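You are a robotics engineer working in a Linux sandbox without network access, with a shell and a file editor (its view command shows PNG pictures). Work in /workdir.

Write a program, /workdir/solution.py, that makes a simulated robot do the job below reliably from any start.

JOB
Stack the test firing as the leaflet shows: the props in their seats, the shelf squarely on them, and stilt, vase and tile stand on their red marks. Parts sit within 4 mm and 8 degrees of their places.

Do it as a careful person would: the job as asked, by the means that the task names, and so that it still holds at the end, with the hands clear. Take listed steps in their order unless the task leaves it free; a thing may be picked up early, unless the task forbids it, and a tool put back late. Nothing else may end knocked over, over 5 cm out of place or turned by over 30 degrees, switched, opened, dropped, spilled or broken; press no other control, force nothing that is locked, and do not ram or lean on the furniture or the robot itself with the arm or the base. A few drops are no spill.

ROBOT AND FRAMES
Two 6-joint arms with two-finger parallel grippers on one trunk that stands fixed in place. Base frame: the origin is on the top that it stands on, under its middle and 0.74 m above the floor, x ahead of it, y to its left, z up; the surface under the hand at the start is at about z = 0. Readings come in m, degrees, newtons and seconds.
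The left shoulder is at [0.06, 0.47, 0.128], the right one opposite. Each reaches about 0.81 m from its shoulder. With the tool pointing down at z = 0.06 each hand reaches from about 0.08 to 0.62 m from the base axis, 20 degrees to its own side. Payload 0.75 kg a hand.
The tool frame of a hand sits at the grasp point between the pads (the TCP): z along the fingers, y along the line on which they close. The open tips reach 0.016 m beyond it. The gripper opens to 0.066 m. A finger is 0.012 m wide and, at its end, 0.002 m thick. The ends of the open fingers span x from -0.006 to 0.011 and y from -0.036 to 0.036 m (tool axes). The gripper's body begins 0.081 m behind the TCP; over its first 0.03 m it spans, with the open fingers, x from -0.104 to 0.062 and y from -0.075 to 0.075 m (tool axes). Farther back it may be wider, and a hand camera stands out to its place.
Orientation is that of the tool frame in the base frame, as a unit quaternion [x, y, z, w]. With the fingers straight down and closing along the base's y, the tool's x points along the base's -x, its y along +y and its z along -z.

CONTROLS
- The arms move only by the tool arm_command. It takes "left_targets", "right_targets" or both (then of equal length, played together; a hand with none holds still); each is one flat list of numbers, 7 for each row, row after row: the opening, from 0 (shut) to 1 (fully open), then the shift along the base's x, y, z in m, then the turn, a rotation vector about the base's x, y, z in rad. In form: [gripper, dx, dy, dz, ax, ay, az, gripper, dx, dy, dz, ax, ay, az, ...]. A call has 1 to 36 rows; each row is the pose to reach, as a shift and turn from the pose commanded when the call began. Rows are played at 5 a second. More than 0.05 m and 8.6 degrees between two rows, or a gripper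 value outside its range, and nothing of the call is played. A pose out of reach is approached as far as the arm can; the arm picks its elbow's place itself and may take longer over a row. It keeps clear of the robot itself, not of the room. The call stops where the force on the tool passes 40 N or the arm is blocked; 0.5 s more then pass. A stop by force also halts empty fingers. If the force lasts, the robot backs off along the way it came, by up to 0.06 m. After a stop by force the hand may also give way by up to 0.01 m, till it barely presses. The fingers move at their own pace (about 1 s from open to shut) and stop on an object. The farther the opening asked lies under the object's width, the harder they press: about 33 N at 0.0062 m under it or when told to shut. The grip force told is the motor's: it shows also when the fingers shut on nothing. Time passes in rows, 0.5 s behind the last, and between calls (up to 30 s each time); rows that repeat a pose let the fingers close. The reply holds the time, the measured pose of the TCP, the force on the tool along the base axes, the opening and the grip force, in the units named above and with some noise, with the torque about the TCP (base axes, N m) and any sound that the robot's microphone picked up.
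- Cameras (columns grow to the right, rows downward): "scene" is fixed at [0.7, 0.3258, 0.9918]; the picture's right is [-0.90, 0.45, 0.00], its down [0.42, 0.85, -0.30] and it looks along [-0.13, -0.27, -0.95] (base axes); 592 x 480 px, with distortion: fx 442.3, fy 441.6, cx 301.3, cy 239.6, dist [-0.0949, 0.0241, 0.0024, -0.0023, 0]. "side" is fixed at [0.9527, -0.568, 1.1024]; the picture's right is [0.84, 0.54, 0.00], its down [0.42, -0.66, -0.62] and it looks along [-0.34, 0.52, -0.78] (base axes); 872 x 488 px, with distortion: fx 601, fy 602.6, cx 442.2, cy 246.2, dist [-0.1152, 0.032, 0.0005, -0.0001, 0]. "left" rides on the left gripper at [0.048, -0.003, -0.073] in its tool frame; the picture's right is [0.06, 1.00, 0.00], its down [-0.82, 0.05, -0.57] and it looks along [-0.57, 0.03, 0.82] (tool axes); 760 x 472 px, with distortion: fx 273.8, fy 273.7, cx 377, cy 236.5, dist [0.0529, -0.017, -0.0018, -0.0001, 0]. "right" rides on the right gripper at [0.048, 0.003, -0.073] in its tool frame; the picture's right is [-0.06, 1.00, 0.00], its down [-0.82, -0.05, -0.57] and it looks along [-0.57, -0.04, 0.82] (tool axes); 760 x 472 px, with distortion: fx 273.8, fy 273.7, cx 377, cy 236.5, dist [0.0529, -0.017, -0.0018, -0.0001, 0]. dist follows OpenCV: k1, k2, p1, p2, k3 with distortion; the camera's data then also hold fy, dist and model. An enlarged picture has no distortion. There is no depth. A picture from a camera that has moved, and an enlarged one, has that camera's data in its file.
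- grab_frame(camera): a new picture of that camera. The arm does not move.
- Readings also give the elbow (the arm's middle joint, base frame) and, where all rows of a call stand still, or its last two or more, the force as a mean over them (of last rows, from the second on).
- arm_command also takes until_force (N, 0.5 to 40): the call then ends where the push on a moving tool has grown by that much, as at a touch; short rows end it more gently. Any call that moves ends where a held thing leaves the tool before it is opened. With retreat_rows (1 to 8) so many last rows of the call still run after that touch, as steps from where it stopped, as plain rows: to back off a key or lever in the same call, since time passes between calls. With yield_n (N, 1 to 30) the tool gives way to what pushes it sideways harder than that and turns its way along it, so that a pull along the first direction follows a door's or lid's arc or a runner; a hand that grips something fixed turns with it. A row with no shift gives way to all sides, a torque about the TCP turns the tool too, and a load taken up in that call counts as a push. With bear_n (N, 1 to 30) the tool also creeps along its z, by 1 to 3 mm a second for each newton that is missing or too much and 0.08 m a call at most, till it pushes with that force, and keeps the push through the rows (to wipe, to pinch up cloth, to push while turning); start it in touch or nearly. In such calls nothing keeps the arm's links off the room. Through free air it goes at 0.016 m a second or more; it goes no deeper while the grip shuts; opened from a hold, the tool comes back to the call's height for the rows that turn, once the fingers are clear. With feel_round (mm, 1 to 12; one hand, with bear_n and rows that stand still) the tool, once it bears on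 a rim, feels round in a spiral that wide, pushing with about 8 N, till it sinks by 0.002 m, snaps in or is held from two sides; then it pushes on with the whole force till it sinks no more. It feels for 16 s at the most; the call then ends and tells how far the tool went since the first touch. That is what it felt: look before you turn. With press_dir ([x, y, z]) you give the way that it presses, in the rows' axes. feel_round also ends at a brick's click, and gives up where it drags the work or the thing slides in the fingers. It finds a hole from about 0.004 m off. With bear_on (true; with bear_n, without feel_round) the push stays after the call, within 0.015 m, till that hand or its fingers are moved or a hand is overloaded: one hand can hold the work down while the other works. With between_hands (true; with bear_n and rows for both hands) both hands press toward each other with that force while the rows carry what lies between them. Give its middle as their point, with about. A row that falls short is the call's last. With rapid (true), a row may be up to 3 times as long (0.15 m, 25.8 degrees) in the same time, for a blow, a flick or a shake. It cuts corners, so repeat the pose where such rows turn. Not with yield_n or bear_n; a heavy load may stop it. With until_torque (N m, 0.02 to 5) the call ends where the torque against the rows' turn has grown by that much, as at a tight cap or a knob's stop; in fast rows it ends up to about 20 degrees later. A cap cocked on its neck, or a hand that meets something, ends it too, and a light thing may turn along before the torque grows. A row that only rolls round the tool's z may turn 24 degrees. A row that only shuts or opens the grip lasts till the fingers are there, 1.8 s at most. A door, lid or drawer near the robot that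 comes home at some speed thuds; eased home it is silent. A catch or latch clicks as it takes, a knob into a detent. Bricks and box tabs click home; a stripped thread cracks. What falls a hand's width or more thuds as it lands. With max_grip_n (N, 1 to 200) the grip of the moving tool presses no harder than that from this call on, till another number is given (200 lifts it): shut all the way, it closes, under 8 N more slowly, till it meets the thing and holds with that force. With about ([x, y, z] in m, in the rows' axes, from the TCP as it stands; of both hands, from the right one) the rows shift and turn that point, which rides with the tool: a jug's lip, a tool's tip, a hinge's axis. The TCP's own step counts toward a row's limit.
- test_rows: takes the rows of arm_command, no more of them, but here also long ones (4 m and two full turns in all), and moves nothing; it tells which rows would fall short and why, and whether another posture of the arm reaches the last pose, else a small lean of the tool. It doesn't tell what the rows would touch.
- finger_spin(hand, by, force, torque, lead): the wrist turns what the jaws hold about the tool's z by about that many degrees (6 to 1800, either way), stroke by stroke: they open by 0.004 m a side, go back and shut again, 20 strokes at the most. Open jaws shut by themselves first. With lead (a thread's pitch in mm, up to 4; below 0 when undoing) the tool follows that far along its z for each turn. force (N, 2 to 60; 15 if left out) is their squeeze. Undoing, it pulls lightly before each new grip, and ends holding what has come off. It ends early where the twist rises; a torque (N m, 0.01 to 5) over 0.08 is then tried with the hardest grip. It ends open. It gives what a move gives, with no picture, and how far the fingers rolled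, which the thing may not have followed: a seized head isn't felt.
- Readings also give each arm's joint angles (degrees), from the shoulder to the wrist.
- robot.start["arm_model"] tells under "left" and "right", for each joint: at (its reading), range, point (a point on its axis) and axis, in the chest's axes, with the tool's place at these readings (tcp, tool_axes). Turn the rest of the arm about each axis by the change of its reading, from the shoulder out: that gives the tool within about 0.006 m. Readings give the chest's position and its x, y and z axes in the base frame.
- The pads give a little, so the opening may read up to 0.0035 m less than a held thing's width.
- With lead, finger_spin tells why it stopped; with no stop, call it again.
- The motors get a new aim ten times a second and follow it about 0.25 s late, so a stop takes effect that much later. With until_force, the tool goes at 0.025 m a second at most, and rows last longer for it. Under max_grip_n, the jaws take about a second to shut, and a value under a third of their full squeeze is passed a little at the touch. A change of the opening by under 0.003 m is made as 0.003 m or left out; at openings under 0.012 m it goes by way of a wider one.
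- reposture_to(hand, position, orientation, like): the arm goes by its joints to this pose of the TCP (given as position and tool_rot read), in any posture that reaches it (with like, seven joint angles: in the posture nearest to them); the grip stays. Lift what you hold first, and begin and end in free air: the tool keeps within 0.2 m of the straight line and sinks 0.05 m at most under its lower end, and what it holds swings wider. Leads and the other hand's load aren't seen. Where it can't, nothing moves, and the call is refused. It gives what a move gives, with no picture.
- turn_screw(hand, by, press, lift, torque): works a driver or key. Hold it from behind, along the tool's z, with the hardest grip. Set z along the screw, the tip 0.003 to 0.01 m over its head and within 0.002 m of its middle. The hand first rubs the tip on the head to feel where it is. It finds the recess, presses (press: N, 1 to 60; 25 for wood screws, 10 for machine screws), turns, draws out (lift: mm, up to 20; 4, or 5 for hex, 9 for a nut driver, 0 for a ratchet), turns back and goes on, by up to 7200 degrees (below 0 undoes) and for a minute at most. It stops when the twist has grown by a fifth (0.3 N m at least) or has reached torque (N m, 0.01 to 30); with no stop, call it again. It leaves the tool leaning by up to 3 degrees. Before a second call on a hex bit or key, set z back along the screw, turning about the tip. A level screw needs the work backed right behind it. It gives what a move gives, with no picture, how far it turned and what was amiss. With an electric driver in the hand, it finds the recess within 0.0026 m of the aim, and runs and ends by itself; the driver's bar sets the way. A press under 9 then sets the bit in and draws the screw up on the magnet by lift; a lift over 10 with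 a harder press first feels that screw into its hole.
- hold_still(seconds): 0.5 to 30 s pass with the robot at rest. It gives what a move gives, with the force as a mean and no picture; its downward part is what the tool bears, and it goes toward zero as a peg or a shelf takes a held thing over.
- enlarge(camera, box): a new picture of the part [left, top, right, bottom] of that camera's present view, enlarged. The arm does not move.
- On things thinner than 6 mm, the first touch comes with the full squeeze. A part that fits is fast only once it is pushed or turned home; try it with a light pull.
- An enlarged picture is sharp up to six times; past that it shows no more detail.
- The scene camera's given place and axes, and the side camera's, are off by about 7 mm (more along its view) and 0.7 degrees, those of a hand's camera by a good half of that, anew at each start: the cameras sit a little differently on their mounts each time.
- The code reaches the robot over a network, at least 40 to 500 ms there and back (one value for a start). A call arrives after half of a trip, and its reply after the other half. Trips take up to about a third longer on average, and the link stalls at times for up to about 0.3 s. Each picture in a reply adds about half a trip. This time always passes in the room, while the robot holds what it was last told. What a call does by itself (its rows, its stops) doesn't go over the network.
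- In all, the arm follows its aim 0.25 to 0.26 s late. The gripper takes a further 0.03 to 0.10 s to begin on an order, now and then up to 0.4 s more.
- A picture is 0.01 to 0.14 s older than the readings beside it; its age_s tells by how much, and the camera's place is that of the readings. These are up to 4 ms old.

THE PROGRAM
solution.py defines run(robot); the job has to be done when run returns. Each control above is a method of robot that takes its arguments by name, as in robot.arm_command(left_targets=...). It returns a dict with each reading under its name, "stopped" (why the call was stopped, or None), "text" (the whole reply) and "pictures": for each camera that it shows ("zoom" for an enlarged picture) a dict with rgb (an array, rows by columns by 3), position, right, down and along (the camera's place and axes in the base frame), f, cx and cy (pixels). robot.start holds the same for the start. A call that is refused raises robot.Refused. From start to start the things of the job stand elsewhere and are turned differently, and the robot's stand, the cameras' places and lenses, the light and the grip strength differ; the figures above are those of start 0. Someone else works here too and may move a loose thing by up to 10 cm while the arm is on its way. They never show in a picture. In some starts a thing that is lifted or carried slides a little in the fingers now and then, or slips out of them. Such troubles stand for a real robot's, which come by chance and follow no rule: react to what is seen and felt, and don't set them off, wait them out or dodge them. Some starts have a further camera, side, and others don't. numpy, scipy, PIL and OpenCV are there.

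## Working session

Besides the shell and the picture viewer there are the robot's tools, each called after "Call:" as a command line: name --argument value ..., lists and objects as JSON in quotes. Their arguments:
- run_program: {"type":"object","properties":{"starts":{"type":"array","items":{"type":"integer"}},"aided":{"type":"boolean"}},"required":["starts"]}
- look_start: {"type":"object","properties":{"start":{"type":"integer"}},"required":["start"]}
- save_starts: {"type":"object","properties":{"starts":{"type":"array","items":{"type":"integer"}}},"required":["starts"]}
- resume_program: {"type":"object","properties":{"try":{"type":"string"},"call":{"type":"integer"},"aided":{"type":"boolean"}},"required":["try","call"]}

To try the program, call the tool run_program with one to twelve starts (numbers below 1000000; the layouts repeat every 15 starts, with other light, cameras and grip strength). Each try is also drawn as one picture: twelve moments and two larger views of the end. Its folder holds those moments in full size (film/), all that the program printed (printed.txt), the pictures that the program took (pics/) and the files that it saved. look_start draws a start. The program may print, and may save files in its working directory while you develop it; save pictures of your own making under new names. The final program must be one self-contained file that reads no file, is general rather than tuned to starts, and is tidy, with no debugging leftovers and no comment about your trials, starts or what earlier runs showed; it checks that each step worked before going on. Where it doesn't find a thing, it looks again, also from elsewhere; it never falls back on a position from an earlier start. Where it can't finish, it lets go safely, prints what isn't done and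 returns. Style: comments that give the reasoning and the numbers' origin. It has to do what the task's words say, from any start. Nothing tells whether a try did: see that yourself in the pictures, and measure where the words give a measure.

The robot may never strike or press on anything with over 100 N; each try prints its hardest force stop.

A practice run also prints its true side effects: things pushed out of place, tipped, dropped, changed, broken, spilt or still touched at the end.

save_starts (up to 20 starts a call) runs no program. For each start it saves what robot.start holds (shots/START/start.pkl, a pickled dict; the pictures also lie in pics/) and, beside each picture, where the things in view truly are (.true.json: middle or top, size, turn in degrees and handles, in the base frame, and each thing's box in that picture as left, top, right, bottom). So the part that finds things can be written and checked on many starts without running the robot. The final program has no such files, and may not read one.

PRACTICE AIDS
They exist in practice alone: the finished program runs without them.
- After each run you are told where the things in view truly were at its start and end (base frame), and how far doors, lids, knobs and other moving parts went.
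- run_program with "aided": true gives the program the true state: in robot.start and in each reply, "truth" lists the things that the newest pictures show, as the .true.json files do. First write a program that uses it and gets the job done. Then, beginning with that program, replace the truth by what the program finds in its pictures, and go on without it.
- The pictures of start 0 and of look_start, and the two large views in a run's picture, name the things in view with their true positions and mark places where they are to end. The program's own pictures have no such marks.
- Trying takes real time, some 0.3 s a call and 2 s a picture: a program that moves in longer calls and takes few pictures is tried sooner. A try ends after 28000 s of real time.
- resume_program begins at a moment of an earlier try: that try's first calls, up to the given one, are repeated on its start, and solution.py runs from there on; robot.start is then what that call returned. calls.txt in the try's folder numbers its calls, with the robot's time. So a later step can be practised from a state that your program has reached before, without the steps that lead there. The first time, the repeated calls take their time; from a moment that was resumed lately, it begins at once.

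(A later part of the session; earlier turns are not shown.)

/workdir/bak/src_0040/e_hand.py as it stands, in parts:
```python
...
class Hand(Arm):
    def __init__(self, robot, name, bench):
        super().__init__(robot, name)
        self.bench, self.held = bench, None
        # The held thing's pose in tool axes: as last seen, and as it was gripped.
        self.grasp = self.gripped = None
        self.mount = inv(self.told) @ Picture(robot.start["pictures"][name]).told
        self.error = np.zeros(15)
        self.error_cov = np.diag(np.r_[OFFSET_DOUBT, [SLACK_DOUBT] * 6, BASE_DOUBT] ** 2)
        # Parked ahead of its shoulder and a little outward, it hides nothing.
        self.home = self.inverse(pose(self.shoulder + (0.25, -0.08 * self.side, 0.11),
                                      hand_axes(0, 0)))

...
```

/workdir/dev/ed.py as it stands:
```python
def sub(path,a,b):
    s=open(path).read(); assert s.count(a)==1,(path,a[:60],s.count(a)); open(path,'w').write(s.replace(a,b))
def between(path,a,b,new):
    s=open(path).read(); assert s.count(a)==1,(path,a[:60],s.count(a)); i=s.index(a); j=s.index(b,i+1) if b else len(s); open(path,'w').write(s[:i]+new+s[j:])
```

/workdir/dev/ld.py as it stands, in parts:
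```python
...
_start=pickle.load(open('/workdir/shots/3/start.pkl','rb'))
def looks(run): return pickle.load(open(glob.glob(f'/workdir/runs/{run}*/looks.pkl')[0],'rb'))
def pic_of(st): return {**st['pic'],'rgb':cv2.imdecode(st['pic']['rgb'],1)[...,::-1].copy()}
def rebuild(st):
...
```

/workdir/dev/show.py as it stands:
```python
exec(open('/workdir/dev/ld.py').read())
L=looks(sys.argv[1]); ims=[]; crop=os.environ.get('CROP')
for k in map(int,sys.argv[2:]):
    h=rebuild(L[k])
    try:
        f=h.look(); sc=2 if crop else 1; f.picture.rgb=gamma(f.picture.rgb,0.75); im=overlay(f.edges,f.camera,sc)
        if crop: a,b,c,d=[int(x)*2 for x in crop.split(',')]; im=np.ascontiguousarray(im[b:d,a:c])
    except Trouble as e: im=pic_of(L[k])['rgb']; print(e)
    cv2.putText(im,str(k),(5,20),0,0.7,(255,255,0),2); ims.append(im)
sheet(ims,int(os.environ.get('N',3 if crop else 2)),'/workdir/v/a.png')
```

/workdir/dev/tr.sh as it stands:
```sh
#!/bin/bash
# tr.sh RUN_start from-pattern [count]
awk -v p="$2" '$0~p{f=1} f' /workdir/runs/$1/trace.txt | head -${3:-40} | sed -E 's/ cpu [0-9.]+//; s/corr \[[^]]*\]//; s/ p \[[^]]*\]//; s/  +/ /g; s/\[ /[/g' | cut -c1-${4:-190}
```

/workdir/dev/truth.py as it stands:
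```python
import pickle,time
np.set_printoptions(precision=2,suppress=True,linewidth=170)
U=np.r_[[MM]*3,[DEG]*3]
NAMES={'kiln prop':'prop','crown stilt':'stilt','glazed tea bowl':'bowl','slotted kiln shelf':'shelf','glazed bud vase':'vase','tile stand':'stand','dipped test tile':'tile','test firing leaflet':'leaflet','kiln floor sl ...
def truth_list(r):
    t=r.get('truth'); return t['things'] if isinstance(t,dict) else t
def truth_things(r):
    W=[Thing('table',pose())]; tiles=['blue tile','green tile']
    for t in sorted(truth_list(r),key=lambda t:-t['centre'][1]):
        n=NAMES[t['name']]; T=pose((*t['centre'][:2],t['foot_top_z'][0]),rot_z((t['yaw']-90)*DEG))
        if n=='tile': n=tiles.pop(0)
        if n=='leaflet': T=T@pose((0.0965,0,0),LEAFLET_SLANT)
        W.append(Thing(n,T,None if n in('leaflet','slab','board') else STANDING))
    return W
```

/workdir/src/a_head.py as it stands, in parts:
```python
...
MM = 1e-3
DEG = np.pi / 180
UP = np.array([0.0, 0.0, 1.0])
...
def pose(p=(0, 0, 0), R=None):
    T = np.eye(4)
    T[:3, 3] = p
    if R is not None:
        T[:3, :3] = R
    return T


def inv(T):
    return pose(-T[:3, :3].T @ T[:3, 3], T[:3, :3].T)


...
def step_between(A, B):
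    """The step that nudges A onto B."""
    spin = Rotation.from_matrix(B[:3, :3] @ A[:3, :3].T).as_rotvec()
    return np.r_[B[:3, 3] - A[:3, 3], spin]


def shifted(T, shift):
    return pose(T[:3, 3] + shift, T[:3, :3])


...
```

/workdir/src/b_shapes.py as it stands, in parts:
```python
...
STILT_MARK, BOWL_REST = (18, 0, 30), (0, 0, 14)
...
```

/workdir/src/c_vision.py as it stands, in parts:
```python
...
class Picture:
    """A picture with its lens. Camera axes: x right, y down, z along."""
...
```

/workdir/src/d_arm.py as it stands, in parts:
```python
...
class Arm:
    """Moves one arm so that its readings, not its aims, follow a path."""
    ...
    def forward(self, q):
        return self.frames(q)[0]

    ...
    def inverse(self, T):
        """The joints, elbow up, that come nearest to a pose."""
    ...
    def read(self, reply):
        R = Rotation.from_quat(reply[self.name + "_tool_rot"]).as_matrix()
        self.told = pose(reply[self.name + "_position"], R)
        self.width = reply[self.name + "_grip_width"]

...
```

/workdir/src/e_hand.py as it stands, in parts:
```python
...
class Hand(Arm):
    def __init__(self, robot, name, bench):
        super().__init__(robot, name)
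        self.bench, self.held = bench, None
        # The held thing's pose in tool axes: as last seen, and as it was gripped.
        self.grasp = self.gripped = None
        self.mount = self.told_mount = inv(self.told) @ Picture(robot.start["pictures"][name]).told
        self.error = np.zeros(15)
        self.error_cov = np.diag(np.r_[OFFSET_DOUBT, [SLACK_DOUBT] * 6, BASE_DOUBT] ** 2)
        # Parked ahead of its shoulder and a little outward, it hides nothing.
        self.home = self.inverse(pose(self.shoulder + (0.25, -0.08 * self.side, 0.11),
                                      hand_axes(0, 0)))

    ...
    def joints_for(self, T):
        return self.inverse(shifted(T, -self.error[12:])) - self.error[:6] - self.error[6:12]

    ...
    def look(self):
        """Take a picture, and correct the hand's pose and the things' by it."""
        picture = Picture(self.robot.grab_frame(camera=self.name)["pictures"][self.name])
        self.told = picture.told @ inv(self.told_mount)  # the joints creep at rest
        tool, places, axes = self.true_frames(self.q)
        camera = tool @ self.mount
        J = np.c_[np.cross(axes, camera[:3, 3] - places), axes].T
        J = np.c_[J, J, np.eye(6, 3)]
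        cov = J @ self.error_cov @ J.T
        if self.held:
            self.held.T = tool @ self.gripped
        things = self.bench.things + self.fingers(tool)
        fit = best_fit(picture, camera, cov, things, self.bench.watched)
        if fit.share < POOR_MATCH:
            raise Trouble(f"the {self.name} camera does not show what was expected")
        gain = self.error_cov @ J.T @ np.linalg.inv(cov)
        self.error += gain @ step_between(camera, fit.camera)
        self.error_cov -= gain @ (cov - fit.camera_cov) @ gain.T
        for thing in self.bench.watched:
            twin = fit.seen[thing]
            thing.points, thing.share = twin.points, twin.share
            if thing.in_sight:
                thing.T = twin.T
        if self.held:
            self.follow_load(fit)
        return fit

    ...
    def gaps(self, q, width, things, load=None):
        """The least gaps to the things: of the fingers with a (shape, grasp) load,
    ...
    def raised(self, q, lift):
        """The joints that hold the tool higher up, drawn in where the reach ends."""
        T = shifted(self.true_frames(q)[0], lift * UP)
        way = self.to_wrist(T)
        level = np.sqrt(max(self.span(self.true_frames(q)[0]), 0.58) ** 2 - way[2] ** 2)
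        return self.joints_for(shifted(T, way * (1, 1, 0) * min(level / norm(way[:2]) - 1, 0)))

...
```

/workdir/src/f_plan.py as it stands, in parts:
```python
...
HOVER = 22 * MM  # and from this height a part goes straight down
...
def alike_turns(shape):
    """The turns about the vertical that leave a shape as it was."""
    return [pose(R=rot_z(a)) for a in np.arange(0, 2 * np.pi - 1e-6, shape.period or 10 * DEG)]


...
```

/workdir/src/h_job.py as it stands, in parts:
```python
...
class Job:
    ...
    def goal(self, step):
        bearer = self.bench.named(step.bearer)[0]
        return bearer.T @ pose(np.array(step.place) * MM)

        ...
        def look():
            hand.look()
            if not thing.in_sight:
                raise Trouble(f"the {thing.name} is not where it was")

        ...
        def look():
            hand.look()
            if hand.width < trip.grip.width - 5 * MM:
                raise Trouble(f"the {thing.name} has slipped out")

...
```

Call:
run_program --starts '[14,1]' --aided true

```text
start 14: the program ran to its end; ended at 231 s after 118 calls; force stops 0; side effects: firing stilt is still touched; picture: runs/028_start14/film.png
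truly, at the start (base frame, m): kiln prop middle [0.54, -0.205, 0.044], turned 90.0 degrees; kiln prop middle [0.528, -0.143, 0.044], turned 90.0 degrees; kiln prop middle [0.54, -0.081, 0.044], turned 90.0 degrees; crown stilt middle [0.54, 0.25, 0.019], turned 90.0 degrees; glazed tea bowl middle [0.54, 0.345, 0.03], turned 90.0 degrees; slotted kiln shelf middle [0.4, 0.325, 0.047], turned 90.0 degrees; glazed bud vase middle [0.385, -0.2, 0.047], turned 90.0 degrees; tile stand middle [0.457, -0.11, 0.021], turned 90.0 degrees; dipped test tile middle [0.37, -0.06, 0.042], turned 90.0 degrees; dipped test tile middle [0.37, -0.12, 0.042], turned 90.0 degrees; test firing leaflet middle [0.193, 0.155, 0.133], turned 88.0 degrees; kiln floor slab middle [0.435, 0.09, 0.027], turned 90.0 degrees; kiln ware board middle [0.455, 0.09, 0.021], turned 90.0 degrees
truly, at the end (base frame, m): kiln prop middle [0.54, -0.205, 0.044], turned 90.0 degrees; kiln prop middle [0.528, -0.143, 0.044], turned 90.0 degrees; kiln prop middle [0.54, -0.081, 0.044], turned 90.0 degrees; crown stilt middle [0.301, 0.556, 0.226], turned 40.0 degrees; glazed tea bowl middle [0.54, 0.345, 0.03], turned 90.0 degrees; slotted kiln shelf middle [0.4, 0.325, 0.047], turned 90.0 degrees; glazed bud vase middle [0.385, -0.2, 0.047], turned 90.0 degrees; tile stand middle [0.457, -0.11, 0.021], turned 90.0 degrees; dipped test tile middle [0.37, -0.06, 0.042], turned 90.0 degrees; dipped test tile middle [0.37, -0.12, 0.042], turned 90.0 degrees; test firing leaflet middle [0.193, 0.155, 0.133], turned 88.0 degrees
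the left arm finds no clear way
SURVEY moved stilt [535.81 250.3   37.85] -> [536. 250.  19.] yaw 90.0 tilt 0
SURVEY moved shelf [409.56 324.88  47.  ] -> [400. 325.  47.] yaw 90.0 tilt 0
the stilt does not go in
SURVEY moved stilt [453.15  90.08  63.79] -> [450.  91.  49.] yaw -147.0 tilt 0
the stilt is not where it was
SURVEY moved stilt [449.91  91.44  49.  ] -> [301. 556. 226.] yaw 40.0 tilt 22
Traceback (most recent call last):
  File "solution.py", line 1446, in run
    try: _run(spy)
         ~~~~^^^^^
  File "solution.py", line 1342, in run
    Job(robot).run()
    ~~~~~~~~~~~~~~^^
  File "solution.py", line 1338, in run
    self.bench.survey()
    ~~~~~~~~~~~~~~~~~^^
  File "solution.py", line 1379, in _survey
    if x['tilt']>10: raise SystemError('lying')
                     ^^^^^^^^^^^^^^^^^^^^^^^^^^
SystemError: lying
looks 31 real 146 cpu 24

start 1: the program ran to its end; ended at 829 s after 418 calls; force stops 0; side effects: none; picture: runs/028_start1/film.png
truly, at the start (base frame, m): kiln prop middle [0.54, -0.205, 0.044], turned 90.0 degrees; kiln prop middle [0.528, -0.143, 0.044], turned 90.0 degrees; kiln prop middle [0.54, -0.081, 0.044], turned 90.0 degrees; crown stilt middle [0.54, 0.25, 0.019], turned 90.0 degrees; glazed tea bowl middle [0.54, 0.345, 0.03], turned 90.0 degrees; slotted kiln shelf middle [0.4, 0.325, 0.047], turned 90.0 degrees; glazed bud vase middle [0.385, -0.2, 0.047], turned 90.0 degrees; tile stand middle [0.457, -0.11, 0.021], turned 90.0 degrees; dipped test tile middle [0.37, -0.06, 0.042], turned 90.0 degrees; dipped test tile middle [0.37, -0.12, 0.042], turned 90.0 degrees; test firing leaflet middle [0.19, 0.134, 0.133], turned 88.0 degrees; kiln floor slab middle [0.435, 0.09, 0.027], turned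 90.0 degrees; kiln ware board middle [0.455, 0.09, 0.021], turned 90.0 degrees
truly, at the end (base frame, m): kiln prop middle [0.413, -0.045, 0.024], turned -34.0 degrees; kiln prop middle [0.388, 0.09, 0.07], turned 170.0 degrees; kiln prop middle [0.477, 0.152, 0.07], turned 0.0 degrees; crown stilt middle [0.456, 0.087, 0.049], turned -31.0 degrees; glazed tea bowl middle [0.458, 0.085, 0.074], turned 151.0 degrees; slotted kiln shelf middle [0.4, 0.325, 0.047], turned 90.0 degrees; glazed bud vase middle [0.385, -0.2, 0.047], turned 90.0 degrees; tile stand middle [0.457, -0.11, 0.021], turned 90.0 degrees; dipped test tile middle [0.37, -0.06, 0.042], turned 90.0 degrees; dipped test tile middle [0.37, -0.12, 0.042], turned 90.0 degrees
the bowl does not go in
SURVEY moved bowl [455.84  88.26  86.21] -> [457.  85.  74.] yaw 170.0 tilt 0
the bowl does not go in
SURVEY moved bowl [455.89  87.87  90.24] -> [458.  86.  74.] yaw 154.0 tilt 0
the prop does not go in
SURVEY moved prop [377.65  11.84  86.71] -> [376.  12.  74.] yaw 36.0 tilt 0
SURVEY moved prop [476.79  28.99  70.  ] -> [413. -45.  24.] yaw -34.0 tilt 90
Traceback (most recent call last):
  File "solution.py", line 1446, in run
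    try: _run(spy)
         ~~~~^^^^^
  File "solution.py", line 1342, in run
    Job(robot).run()
    ~~~~~~~~~~~~~~^^
  File "solution.py", line 1338, in run
    self.bench.survey()
    ~~~~~~~~~~~~~~~~~^^
  File "solution.py", line 1379, in _survey
    if x['tilt']>10: raise SystemError('lying')
                     ^^^^^^^^^^^^^^^^^^^^^^^^^^
SystemError: lying
looks 123 real 428 cpu 50
```

```bash
cd /workdir && dev/tr.sh 028_start1 "CARRY" 75 150 | sed -E 's/ tilt [0-9]+ dg.*//'
```

```text
CARRY stilt left cost 3.2 tilt -10 w 42 call 20 t 56
 fingers 60 -> 59.8 moved [-1.7 0.2 -0.9 -0.12 -0. 0.23] F [2.5 0.7 0.5]
 travel left [29.01 36.96 66.59 -9.83 75.87 -100.36] miss [-1.53 -0.78 -1.47 -0.02 0.17 0.19] w 59.8 F [-8.7 5.1 0.5]
 look#4 t67 l sh 0.86 | stilt 162 0.83 lean 0.0 est-true [-0. 0.03 -0. ] yaw -0.4 tilt 0 
 slide [3.9 4.3 -21.3] miss [-0.2 -0. 1. 0.1 0.1 0.1] Fz 2.5
 look#5 t70 l sh 0.83 | stilt 194 0.81 lean 0.0 est-true [0.04 0.11 -0. ] yaw -0.3 tilt 0 
 slide [-1.6 0.8 -12.8] miss [-0.2 -1.7 1.3 -0.1 -0.1 -0.3] Fz 1.9
 slide [0.2 1.7 -1.3] miss [-0. -1. 0.5 -0.1 -0.1 -0.3] Fz -0.3
 fingers 0 -> 40.9 moved [-0.3 1.1 -0.3 0.05 0.15 0.12] F [-6. 2.9 -0.2]
 look#6 t77 l sh 0.82 | stilt 214 0.77 lean 0.0 est-true [0.31 0.03 -0. ] yaw -0.0 tilt 0 
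 slide [0. 0. 22.] miss [-2.1 -1.2 -6.2 0.3 0.6 -0.2] Fz -3.0
 look#7 t80 l sh 0.80 | stilt 214 0.68 lean 0.7 est-true [-0.34 -0.3 0.26] yaw 0.5
 PUT call 31
 travel left [41.09 36.09 64.51 6.11 72.13 148.37] miss [0.33 -0.66 1.09 -0.1 -0.13 -0.41] w 40.9 F [2.1 -1.5 1.9]
 look#8 t95 l sh 0.84 | stilt 213 0.66 lean 0.9 est-true [0.44 -0.06 -0.08] yaw -0.1
 slide [-4.3 0.9 -16.9] miss [0.8 1.5 -1.1 0. -0.1 0. ] Fz 2.4
 look#9 t99 l sh 0.82 | stilt 214 0.63 lean 0.1 est-true [-0.07 0.6 0.16] yaw -0.1
 slide [-2.9 1.4 8.8] miss [-1.3 2.9 -7. 0.6 0.7 0.4] Fz -2.5
 slide [1.1 -2.7 -1. ] miss [-0.7 2.8 -1.7 0.3 0.3 0.3] Fz 0.5
 look#10 t104 l sh 0.83 | stilt 214 0.65 lean 0.6 est-true [0.1 -0.06 0.66] yaw 0.3
 slide [-1.2 0.1 -8.2] miss [1.7 0.3 6. -0.4 -0.5 0.2] Fz 2.4
 slide [-1.6 -0.4 -7.5] miss [0.9 0.4 4.3 -0.4 -0.4 0. ] Fz 3.8
 look#11 t109 l sh 0.77 | stilt 223 0.58 lean 4.9 est-true [-0.24 -0.24 3.16] yaw 1.1
 fingers 60 -> 59.8 moved [-2.56 2.71 -3.13 0.24 0.14 0.03] F [-1.6 2. 2.2]
 slide [-1.8 5.9 34.5] miss [-0.2 0.8 -3.5 0.2 0.1 -0.1] Fz -2.8
 look#12 t115 l sh 0.85 | stilt 170 0.66 lean 0.4 est-true [0.03 0.53 0.18] yaw 0.6 tilt 0 LOW leaflet:58:0.24
 look#13 t115 l sh 0.84 | stilt 166 0.64 lean 0.0 est-true [0.03 0.54 0. ] yaw 0.8 tilt 0 LOW leaflet:59:0.25
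 travel left [-17.74 -18.34 107.16 0. 91.18 -17.74] miss [-0.1 0.5 2.4 -0. -0.11 0.34] w 59.8 F [3.9 -0.6 1.7]
CARRY bowl left cost 0.0 tilt -10 w 57 call 52 t 126
 fingers 66 -> 66.1 moved [-0.4 0. -0.2 -0.11 -0. -0. ] F [3.1 -0.2 1.4]
 travel left [12.99 42.5 53.3 2.85 95.61 16.05] miss [-0.91 -1.62 -0.64 -0.28 -0.06 -0.61] w 66.1 F [-10.6 2.9 -1.6]
 look#14 t137 l sh 0.99 | bowl 174 0.99 lean 0.0 est-true [0.11 -0.24 0. ] yaw -0.0 tilt 0 
 slide [-2.2 1.3 -21.7] miss [1.5 0.1 2.8 -0.2 -0.4 -0. ] Fz 2.6
 look#15 t140 l sh 0.95 | bowl 204 0.93 lean 0.0 est-true [0.13 -0.19 0. ] yaw 0.0 tilt 0 
 slide [-3.3 0.2 -14.8] miss [-1.4 2.5 -4. 0.4 0.6 0. ] Fz 0.7
 slide [1.4 -2.5 4. ] miss [0.3 1.5 -2. 0.3 0.2 0. ] Fz -4.0
 slide [-0.3 -1.5 2. ] miss [0.3 1.3 -1.1 0.2 0.2 0. ] Fz -1.5
 slide [-0.3 -1.3 1.1] miss [-0. 1.4 -0.6 0.2 0.2 0. ] Fz -1.4
 slide [0. -1.4 0.6] miss [0.5 1.4 -0.3 0.2 -0. 0. ] Fz -1.0
 fingers 0 -> 54.6 moved [0.5 -0.2 0. -0.12 -0.24 -0.11] F [6. -1.4 0.5]
 look#16 t153 l sh 0.89 | bowl 231 0.86 lean 0.0 est-true [0.48 -0.48 0.01] yaw 0.0 tilt 0 
 slide [0. 0. 22.] miss [-0.6 0.4 -2.1 -0. 0.1 0.2] Fz -3.6
 look#17 t156 l sh 0.90 | bowl 231 0.89 lean 0.3 est-true [0.52 -0.09 -0.79] yaw 0.0
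 PUT call 66
 travel left [39.93 39.68 52.19 8.71 85.05 122.1 ] miss [1.08 1.11 1.65 -0.17 -0.23 0.59] w 54.6 F [7.3 -5. 2.2]
 look#18 t162 l sh 0.91 | bowl 231 0.90 lean 0.7 est-true [0.44 -0.18 -0.24] yaw -0.0
 slide [-4.2 0.7 -17.8] miss [3.1 1.5 10.2 -0.3 -0.7 -0.1] Fz 1.1
 look#19 t165 l sh 0.91 | bowl 231 0.92 lean 0.8 est-true [-0.1 0.33 0.32] yaw 0.0
 slide [-3.7 1.1 -2.3] miss [0.7 1.9 -0.7 -0.3 -0.3 -0.1] Fz 0.5
 slide [-0.6 -2.1 -7.3] miss [3.2 -0.4 4.7 -0.6 -0.7 0.1] Fz 1.0
 look#20 t170 l sh 0.91 | bowl 231 0.94 lean 0.9 est-true [-0.17 0.65 -0.11] yaw -0.0
 slide [-3.6 2.7 3.2] miss [0.2 2.4 1.2 0.2 0.1 -0.1] Fz -2.9
 slide [-0.2 -2.3 -9.2] miss [1.2 0.8 -1.6 -0.1 0. 0.3] Fz 1.6
 look#21 t175 l sh 0.92 | bowl 230 0.94 lean 0.1 est-true [0.21 0.66 -0.4 ] yaw 0.0
 slide [-2.2 1.9 9.4] miss [0.7 1.3 -4.6 0.1 0.2 -0.1] Fz -0.8
 slide [-0.8 -1.2 -3.5] miss [0.2 0.2 0.8 0.1 0. -0.1] Fz 0.4
 look#22 t180 l sh 0.91 | bowl 231 0.94 lean 0.2 est-true [0.36 0.13 -0.03] yaw -0.0
 slide [-1.3 2.5 7. ] miss [-0.8 1. -5.6 0.3 0.2 -0.1] Fz -0.5
 slide [0.7 -0.7 -2.4] miss [0.1 -0.6 -0.7 -0.1 0. 0.1] Fz 0.0
 look#23 t184 l sh 0.90 | bowl 231 0.90 lean 0.1 est-true [0.25 0.31 0.42] yaw 0.0
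 slide [-1.2 3.2 8.6] miss [-1.7 0.4 -1.3 0.1 0.5 -0.2] Fz -2.9
 slide [1.4 -0.4 -6.7] miss [0.3 -0.2 0.7 -0.1 0. 0.1] Fz 1.8
 look#24 t189 l sh 0.91 | bowl 231 0.93 lean 0.1 est-true [0.38 0.65 -0.08] yaw -0.0
 slide [-1.4 2.9 7.1] miss [-3.1 2.3 -7.4 0.6 0.6 -0.1] Fz -4.3
 slide [2.7 -1.9 -0.6] miss [0.6 -0.8 2. -0.3 -0.1 0. ] Fz -0.4
 look#25 t194 l sh 0.91 | bowl 230 0.93 lean 0.2 est-true [-0.07 0.36 0.23] yaw -0.0
 slide [-1.9 3.1 5.8] miss [-1.2 0.7 -2.9 0.1 0.3 -0.2] Fz -1.0
 slide [1. -0.6 -5.1] miss [1.5 -1.2 4.7 -0.3 -0.3 0.1] Fz 2.2
 look#26 t198 l sh 0.91 | bowl 230 0.92 lean 0.3 est-true [-0.31 0. -0.09] yaw 0.0
 slide [-2.6 3.5 3.1] miss [-0.5 0.8 -2.8 0.1 0.2 -0.1] Fz -1.1
 slide [0.4 -0.7 -5.2] miss [1.8 -0.9 5.3 -0.4 -0.4 0.1] Fz 1.9
 look#27 t203 l sh 0.91 | bowl 230 0.92 lean 0.4 est-true [0.03 -0.01 0.28] yaw -0.0
 slide [-2.9 3.5 2.7] miss [0.8 -0.1 -1.8 -0.1 -0.1 -0. ] Fz 1.1
 slide [-0.8 0.1 -6.2] miss [2.1 -0.7 3.3 -0.4 -0.5 0.1] Fz 2.0
 look#28 t208 l sh 0.91 | bowl 230 0.91 lean 0.5 est-true [0.34 0.08 0.28] yaw -0.0
```

```bash
cd /workdir && cat > dev/t21.py <<'EOF'
exec(open('/workdir/dev/ld.py').read())
L=looks(sys.argv[1]); S=pickle.load(open(f"/workdir/shots/{int(sys.argv[1].split('start')[1])%15}/start.pkl",'rb'))
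for k in eval(sys.argv[2]):
    st=L[k]; h=rebuild(st); before=h.tool; told=h.told; e0=h.error.copy()
    try: f=h.look()
    except Trouble: continue
    after=h.tool; told2=h.told; h.told=told
    print(k,'creep',(step_between(told,told2)/U).round(1),'dq',((h.inverse(told2)-h.inverse(told))/DEG).round(2),'vis',(step_between(before,h.tool)/U).round(1),'age',st['pic']['age_s'])
EOF
python dev/t21.py 028_start1 "range(8,32)"
```

```text
8 creep [-0.8 -0.1 -0.   0.1 -0.1 -0.1] dq [ 0.06 -0.21  0.38 -0.08 -0.19 -0.13] vis [-1.   0.5 -0.5  0.2  0.1  0.1] age 0.023
9 creep [-0.9  0.4  0.1  0.  -0.1 -0.1] dq [ 0.01 -0.25  0.42 -0.07 -0.16 -0.17] vis [ 0.4  1.3 -0.8 -0.   0.1  0.2] age 0.022
10 creep [-0.7  0.   0.1  0.  -0.1 -0.1] dq [ 0.03 -0.2   0.35 -0.03 -0.19 -0.17] vis [-0.1  0.5 -0.7 -0.   0.1  0.1] age 0.031
11 creep [-0.9  0.3 -0.1  0.1 -0.  -0.1] dq [ 0.02 -0.19  0.35 -0.08 -0.11 -0.15] vis [ 0.2  1.3 -0.5 -0.   0.1  0.1] age 0.043
12 creep [-1.9  2.9 -0.1  0.   0.1 -0.1] dq [-0.08 -0.68  1.18  0.03 -0.49 -0.12] vis [ 0.4 -3.6 -0.8  0.3  0.2  0.1] age 0.043
13 creep [-2.2  3.   0.1  0.1  0.  -0.1] dq [-0.03 -0.68  1.15 -0.07 -0.39 -0.04] vis [-1.6 -0.6 -0.4  0.   0.   0. ] age 0.035
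14 creep [-2.   2.7  0.   0.1  0.1 -0.1] dq [-0.05 -0.61  1.03 -0.   -0.35 -0.06] vis [-1.6 -0.8 -0.5 -0.  -0.   0. ] age 0.021
15 creep [-2.1  2.9 -0.2  0.1  0.1 -0. ] dq [-0.06 -0.6   1.05  0.01 -0.34  0.02] vis [-1.7 -0.9 -0.3 -0.  -0.   0. ] age 0.031
16 creep [-2.   2.9 -0.1  0.1  0.1 -0.1] dq [-0.07 -0.61  1.04  0.04 -0.34 -0.1 ] vis [-1.4 -0.7 -0.6 -0.   0.   0.1] age 0.054
17 creep [-2.1  3.  -0.3  0.   0.  -0.2] dq [-0.07 -0.68  1.24 -0.01 -0.55 -0.09] vis [-1.5 -1.1 -0.4 -0.  -0.   0. ] age 0.046
18 creep [-2.   2.8  0.1  0.1  0.  -0.1] dq [-0.04 -0.63  1.05 -0.06 -0.35 -0.08] vis [-1.6 -0.6 -0.7  0.   0.   0.1] age 0.039
19 creep [-2.3  2.9  0.1  0.   0.1  0. ] dq [-0.03 -0.66  1.1   0.01 -0.34  0.05] vis [-1.4 -1.  -0.5  0.  -0.1  0. ] age 0.049
20 creep [-1.9  2.7  0.   0.   0.1 -0.1] dq [-0.06 -0.61  1.04  0.01 -0.39 -0.08] vis [-1.7 -0.8 -0.5  0.   0.   0.1] age 0.029
21 creep [-2.3  2.9  0.2  0.   0.1 -0.1] dq [-0.04 -0.71  1.17  0.   -0.43 -0.08] vis [-1.4 -1.  -0.5 -0.  -0.   0.1] age 0.032
22 creep [-2.1  2.8 -0.2  0.   0.  -0.1] dq [-0.05 -0.66  1.16 -0.01 -0.49 -0.08] vis [-1.4 -0.8 -0.4 -0.  -0.   0.1] age 0.021
23 creep [-1.9  3.1 -0.4  0.   0.1 -0.1] dq [-0.1  -0.64  1.16  0.03 -0.49 -0.1 ] vis [-1.7 -0.8 -0.3  0.  -0.   0. ] age 0.041
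24 creep [-2.2  2.9  0.   0.1  0.1 -0.1] dq [-0.03 -0.64  1.09 -0.04 -0.35 -0.01] vis [-1.5 -0.9 -0.9 -0.  -0.   0. ] age 0.027
25 creep [-2.3  2.9  0.   0.1  0.1 -0.1] dq [-0.05 -0.65  1.1   0.03 -0.35 -0.06] vis [-1.5 -0.8 -0.5 -0.  -0.   0.1] age 0.027
26 creep [-2.5  2.6  0.1  0.1 -0.  -0.1] dq [ 0.04 -0.68  1.16 -0.12 -0.44  0.07] vis [-1.3 -0.9 -0.5 -0.  -0.   0.1] age 0.023
27 creep [-2.3  2.7 -0.1 -0.   0.  -0.1] dq [-0.03 -0.71  1.23 -0.   -0.56 -0.04] vis [-1.8 -0.7 -0.5  0.  -0.   0. ] age 0.052
28 creep [-1.9  2.8 -0.1  0.1  0.  -0.2] dq [-0.05 -0.6   1.   -0.05 -0.35 -0.13] vis [-2.1 -1.2 -0.6  0.   0.2 -0.1] age 0.028
29 creep [-1.9  2.6 -0.1  0.1  0.1 -0.1] dq [-0.05 -0.5   0.83  0.01 -0.18 -0.14] vis [-1.8 -0.4 -0.4 -0.   0.   0.1] age 0.039
30 creep [-1.6  2.8  0.2  0.1  0.  -0.1] dq [-0.08 -0.55  0.88 -0.04 -0.25 -0.08] vis [-1.8 -0.6 -0.7 -0.   0.   0. ] age 0.022Traceback (most recent call last):
  File "/workdir/dev/t21.py", line 4, in <module>
    st=L[k]; h=rebuild(st); before=h.tool; told=h.told; e0=h.error.copy()
       ~^^^
IndexError: list index out of range
```

```bash
cd /workdir && cat > dev/t22.py <<'EOF'
exec(open('/workdir/dev/ld.py').read())
L=looks(sys.argv[1]); S=pickle.load(open(f"/workdir/shots/{int(sys.argv[1].split('start')[1])%15}/start.pkl",'rb'))
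class R: start=S
for n in('left','right'):
    a=Arm(R,n); M0=inv(a.told)@Picture(S['pictures'][n]).told; print(n,M0[:3,3]/MM)
    for k in eval(sys.argv[2]):
        st=L[k]
        if st['hand']!=n: continue
        M=inv(a.forward(st['q']))@Picture(pic_of(st)).told
        print(k,(step_between(M0,M)/U).round(1),round(st['width']/MM),(st['q']/DEG).round())
EOF
python dev/t22.py 028_start1 "list(range(0,16))+list(range(40,120,8))"; python dev/t22.py 025_start0 "range(0,80,8)"
```

```text
left [ 45.7   -3.28 -73.64]
0 [ 3.9  1.3  0.6 -0.1 -0.   0.1] 66 [ 21.  20.  67.   4. 103.  21.]
1 [ 3.9  1.7  0.4  0.  -0.  -0. ] 66 [29. 34. 51.  2. 98. 33.]
4 [ 3.1 -1.6  0.4 -0.2 -0.1  0.1] 60 [ 28.  46.  50.  -6.  91. -58.]
5 [ 3.3 -1.5  0.4 -0.1  0.1 -0. ] 60 [ 28.  46.  54.  -6.  87. -58.]
6 [ 3.2 -1.1  0.4  0.   0.   0.1] 40 [ 27.  46.  57.  -6.  84. -57.]
7 [ 3.3 -1.6  0.3 -0.1 -0.  -0.1] 40 [ 27.  45.  55.  -6.  88. -58.]
8 [ 2.4  2.6  0.5 -0.1 -0.   0. ] 60 [15. 44. 57. 22. 87. 76.]
9 [ 2.1  2.8  0.2 -0.1 -0.   0. ] 60 [15. 45. 60. 22. 84. 75.]
10 [ 2.2  2.5  0.3 -0.  -0.   0. ] 41 [15. 45. 60. 22. 83. 75.]
11 [ 2.   2.7  0.4 -0.1 -0.   0. ] 41 [15. 44. 59. 23. 86. 76.]
12 [ 0.5 -0.9 -0.1 -0.1 -0.   0. ] 41 [  49.   32.   74.  -14.   64. -121.]
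13 [ 0.3 -0.9 -0.5  0.   0.   0. ] 41 [  49.   32.   78.  -15.   60. -120.]
14 [ 0.5 -0.7 -0.3 -0.  -0.   0. ] 41 [  49.   31.   78.  -15.   60. -119.]
15 [ 0.5 -0.9 -0.2  0.  -0.1 -0.1] 41 [  49.   31.   78.  -15.   60. -120.]
left [ 47.89  -4.35 -73.42]
0 [ 0.1  0.4  0.2 -0.1 -0.   0.1] 66 [ 21.  21.  66.   4. 103.  21.]
8 [-0.1  2.8  0.1 -0.1 -0.3  0. ] 41 [  43.   42.   54.    2.   85. -135.]
16 [ 0.6  2.9 -0.2 -0.2  0.1  0. ] 55 [  43.   40.   50.    3.   90. -155.]
32 [ 0.9  0.7  0.3 -0.1 -0.1  0.1] 24 [32. 38. 57. 13. 88. 83.]
56 [ 0.   0.2 -0.3 -0.1 -0.1  0.1] 24 [ 24.   4. 116.  -2.  52.  29.]
right [ 47.61   3.51 -73.2 ]
24 [-0.4 -1.5 -0.4 -0.1 -0.1 -0. ] 24 [  63.   41.   52.  -17.   81. -117.]
40 [-0.3 -0.1  0.4 -0.  -0.1  0. ] 25 [59. 44. 49.  1. 60. -2.]
48 [ 0.6  0.1 -0.2 -0.1 -0.  -0.1] 25 [ 34.  27.  84. -23.  49.  46.]
64 [ 0.1  0.  -0.1 -0.  -0.1 -0.1] 51 [ 53.   9. 121. -57.  40.  96.]
72 [-0.3 -0.5  0.2 -0.2 -0.2  0. ] 25 [  25.   30.   95.   64.   53. -108.]Traceback (most recent call last):
  File "/workdir/dev/t22.py", line 7, in <module>
    st=L[k]
       ~^^^
IndexError: list index out of range
```

```bash
cd /workdir && python - <<'EOF'
exec(open('/workdir/dev/ed.py').read())
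f='src/e_hand.py'
sub(f,'self.mount = self.told_mount = inv','self.mount = inv')
sub(f,'''        self.told = picture.told @ inv(self.told_mount)  # the joints creep at rest
''','')
sub('dev/ld.py',"glob.glob(f'/workdir/runs/{run}*/looks.pkl')[0]","f'/workdir/runs/{run}/looks.pkl'")
EOF
dev/tr.sh 028_start14 "CARRY" 14 150 | sed -E 's/ tilt [0-9]+ dg.*//'; cat > dev/t23.py <<'EOF'
# camera place minus TCP-derived place, in base axes
exec(open('/workdir/dev/ld.py').read())
L=looks(sys.argv[1])
class R: start=_start
for n in('left','right'):
    a=Arm(R,n); A=[];b=[]
    for st in L:
        if st['hand']!=n: continue
        T=a.forward(st['q']); A.append(np.c_[T[:3,:3],np.eye(3)]); b.append(st['pic']['position']-T[:3,3])
    A=np.vstack(A);b=np.ravel(b); x=np.linalg.lstsq(A,b,rcond=None)[0]; print(n,x/MM,'res',(A@x-b).reshape(-1,3).std(0)/MM)
EOF
python dev/t23.py 028_start1;python dev/t23.py 025_start0; python dev/t23.py 025_start10
```

```text
CARRY stilt left cost 3.9 tilt -10 w 42 call 20 t 49
 fingers 60 -> 60.0 moved [-1.3 0.8 -0.6 0.11 0.12 0. ] F [2.5 0.9 1.1]
 travel left [27.62 46.16 49.82 -6.24 91.25 -57.84] miss [-0.33 0.41 -2.17 0.33 0.03 0.11] w 60.0 F [-10.4 6. -1.3]
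 look#4 t60 l sh 0.80 | stilt 169 0.83 lean 0.0 est-true [-0. -0.31 -0. ] yaw -0.2 tilt 0 
 slide [-0.2 3.5 -19.5] miss [0.1 -1.6 0.1 0. 0. -0.4] Fz 2.1
 look#5 t62 l sh 0.78 | stilt 196 0.85 lean 0.0 est-true [-0.06 -0.21 -0. ] yaw 0.1 tilt 0 
 slide [2.3 4.4 -12. ] miss [0.2 -0.9 -0.1 0. -0. -0.4] Fz 2.2
 TRUE-MOVE crown stilt [0.54 0.25 0.02] yaw 90.0 tilt 0 t 66
 fingers 0 -> 40.1 moved [-0.5 0.6 -1.5 0.09 0.07 0.25] F [2.3 -2.4 5.9]
 look#6 t66 l sh 0.71 | stilt 221 0.72 lean 0.0 est-true [-0.01 0.04 -0.01] yaw -0.3 tilt 0 LOW shelf:77:0.14
 slide [0. 0. 22.] miss [1.3 1.3 -2.9 0.1 0.4 0.3] Fz -4.5
 look#7 t68 l sh 0.70 | stilt 219 0.71 lean 0.2 est-true [-0.19 -0.7 -0.15] yaw -0.1
 PUT call 30
 fingers 66 -> 65.9 moved [3.9 -0.9 2.79 -0.47 -0.37 -0.2 ] F [7.4 -3.4 -1.4]
left [ 47.48  -2.88 -71.81   1.62  -0.51   1.89] res [0.31 0.54 0.23]
right [ 47.54   2.93 -72.56  -1.22   0.15   0.77] res [0.33 0.26 0.23]
left [ 47.74  -2.85 -73.06  -0.6   -1.37   0.37] res [0.19 0.14 0.17]
right [ 47.74   2.87 -73.07  -0.57   0.62   0.17] res [0.18 0.17 0.4 ]
left [ 47.7   -2.78 -73.41   1.45  -1.57   0.05] res [0.24 0.17 0.16]
right [ 47.66   2.86 -72.91  -1.25   0.34   0.26] res [0.17 0.17 0.21]
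```

```bash
cd /workdir && python dev/show.py 028_start14 4 5 6 7; cat > dev/t24.py <<'EOF'
exec(open('/workdir/dev/ld.py').read())
L=looks('028_start14'); h=rebuild(L[7]); h.look(); W=h.bench.things; N={t.name:t for t in W}
t=h.held; goal=N['slab'].T@pose(np.array(STILT_MARK)*MM); others=[x for x in W if x is not t]
for sp in alike_turns(t.shape):
    T=shifted(goal@sp,HOVER*UP)@inv(h.grasp); q=h.joints_for(T)
    print(q/DEG,h.gaps(q,h.width,others,(t.shape,h.grasp))/MM,[(o.name,(h.gaps(q,h.width,[o])/MM).round()) for o in others if h.gaps(q,h.width,[o]).min()<0.029])
print(h.q/DEG,h.gaps(h.q,h.width,others,(t.shape,h.grasp))/MM,h.error[:6]/DEG,h.error[12:]/MM)
for f in np.linspace(0,1,11):
    T=shifted(goal@alike_turns(t.shape)[int(sys.argv[1])],HOVER*UP)@inv(h.grasp); q=h.q+(h.joints_for(T)-h.q)*f
    print(round(f,1),[(h.gaps(h.raised(q,l),h.width,others,(t.shape,h.grasp))/MM).round() for l in (0,.03,.06,.1)])
EOF
python dev/t24.py 0
```

```text
[ 45.71  55.49  28.96  -4.74 105.08 -41.26] [ 22.  -25.4] [('leaflet', array([ 30., -25.])), ('slab', array([23., 30.]))]
[38.66 47.73 43.76 12.14 93.92 73.02] [ 22.   -14.26] [('leaflet', array([ 30., -14.])), ('slab', array([23., 30.]))]
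[  43.96   33.83   68.84   -0.64   69.39 -160.89] [22.   10.89] [('leaflet', array([30., 11.])), ('slab', array([23., 30.]))]
[ 27.35  45.33  54.53  -6.27  87.84 -57.6 ] [18.85 12.64] [ 0.39 -0.51  0.06 -2.52 -1.87 -3.61] [-7.37 -4.74 -4.55]
0.0 [array([19., 13.]), array([30., 13.]), array([30., 14.]), array([30., 15.])]
0.1 [array([22.,  8.]), array([30.,  8.]), array([30.,  8.]), array([30., 12.])]
0.2 [array([14.,  3.]), array([30.,  3.]), array([30.,  4.]), array([30.,  8.])]
0.3 [array([-1., -2.]), array([29., -2.]), array([30.,  1.]), array([30.,  5.])]
0.4 [array([ 3., -8.]), array([30., -6.]), array([30., -3.]), array([30.,  1.])]
0.5 [array([  6., -13.]), array([ 30., -11.]), array([30., -8.]), array([30., -4.])]
0.6 [array([  9., -18.]), array([ 30., -17.]), array([ 30., -13.]), array([ 30., -10.])]
0.7 [array([ 13., -23.]), array([ 30., -22.]), array([ 30., -18.]), array([ 30., -15.])]
0.8 [array([ 16., -26.]), array([ 30., -26.]), array([ 30., -23.]), array([ 30., -20.])]
0.9 [array([ 19., -23.]), array([ 30., -23.]), array([ 30., -23.]), array([ 30., -23.])]
1.0 [array([ 22., -25.]), array([ 30., -25.]), array([ 30., -25.]), array([ 30., -26.])]
```

View /workdir/v/a.png

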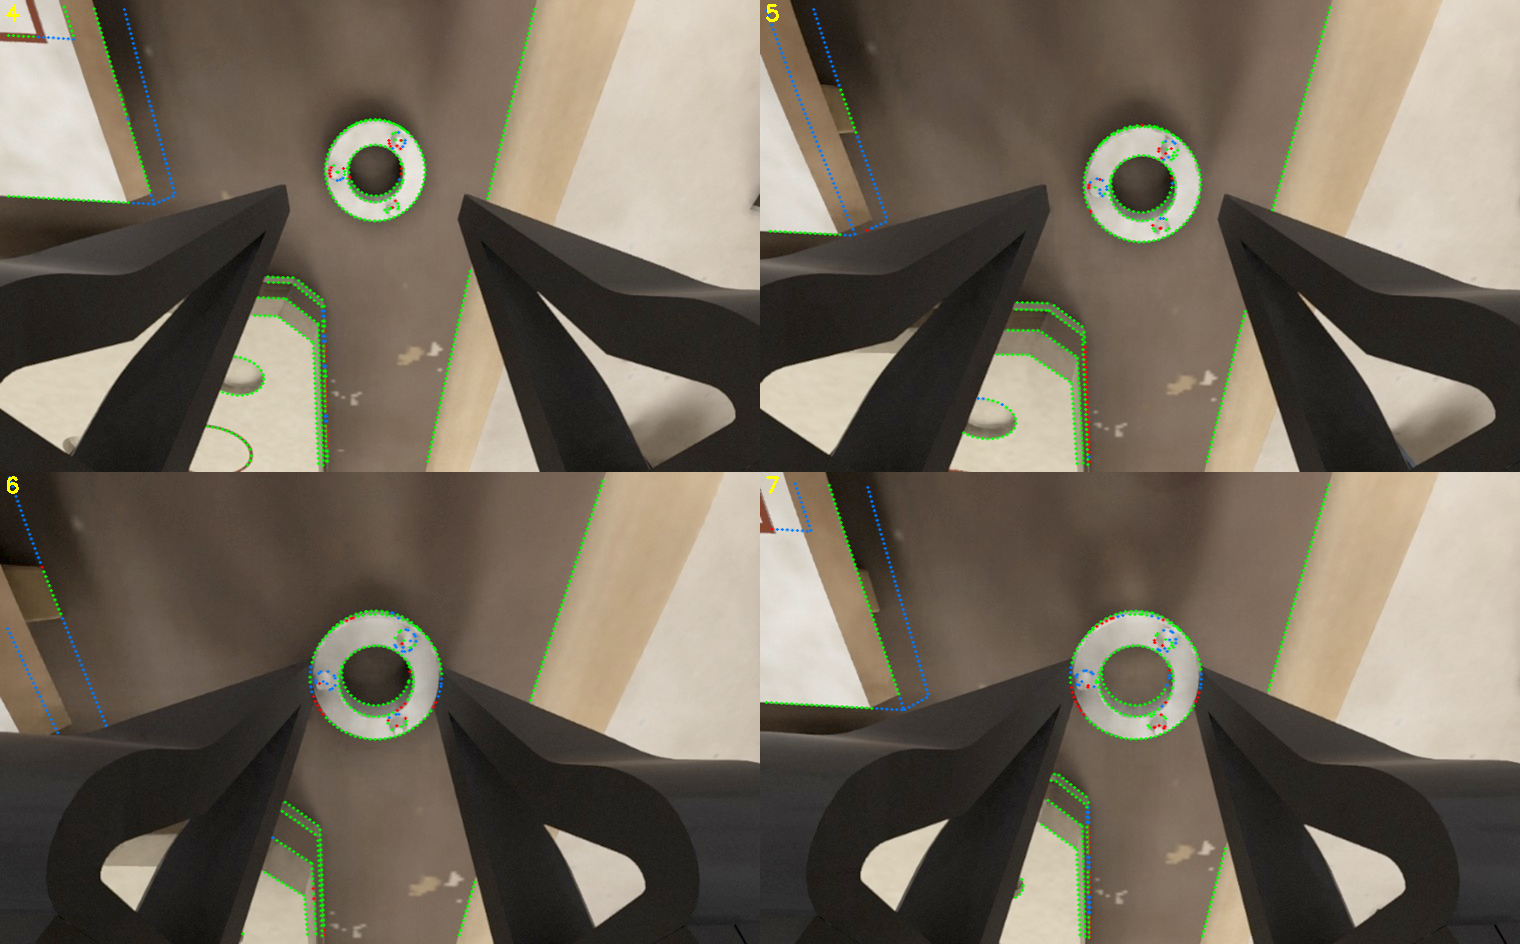

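```bash
cd /workdir && python dev/show.py 028_start14 0 1 2 3; python - <<'EOF'
exec(open('/workdir/dev/ld.py').read())
L=looks('028_start14')
for k in range(5): print(k,[(n,(T[:3,3]/MM).round(1).tolist()) for n,T,_,_ in L[k]['things'] if n in('shelf','bowl','stilt')])
EOF
```

```text
0 [('bowl', [540.0, 345.0, 12.0]), ('shelf', [400.0, 325.0, 42.0]), ('stilt', [540.0, 250.0, 12.0])]
1 [('bowl', [539.7, 345.3, 12.0]), ('shelf', [406.0, 324.7, 42.0]), ('stilt', [540.0, 250.2, 12.0])]
2 [('bowl', [539.9, 345.1, 12.0]), ('shelf', [407.6, 324.9, 42.0]), ('stilt', [540.1, 250.1, 12.0])]
3 [('bowl', [539.9, 345.1, 12.0]), ('shelf', [407.6, 324.9, 42.0]), ('stilt', [540.1, 250.1, 12.0])]
4 [('bowl', [539.9, 345.1, 12.0]), ('shelf', [407.6, 324.9, 42.0]), ('stilt', [540.1, 250.1, 12.0])]
```

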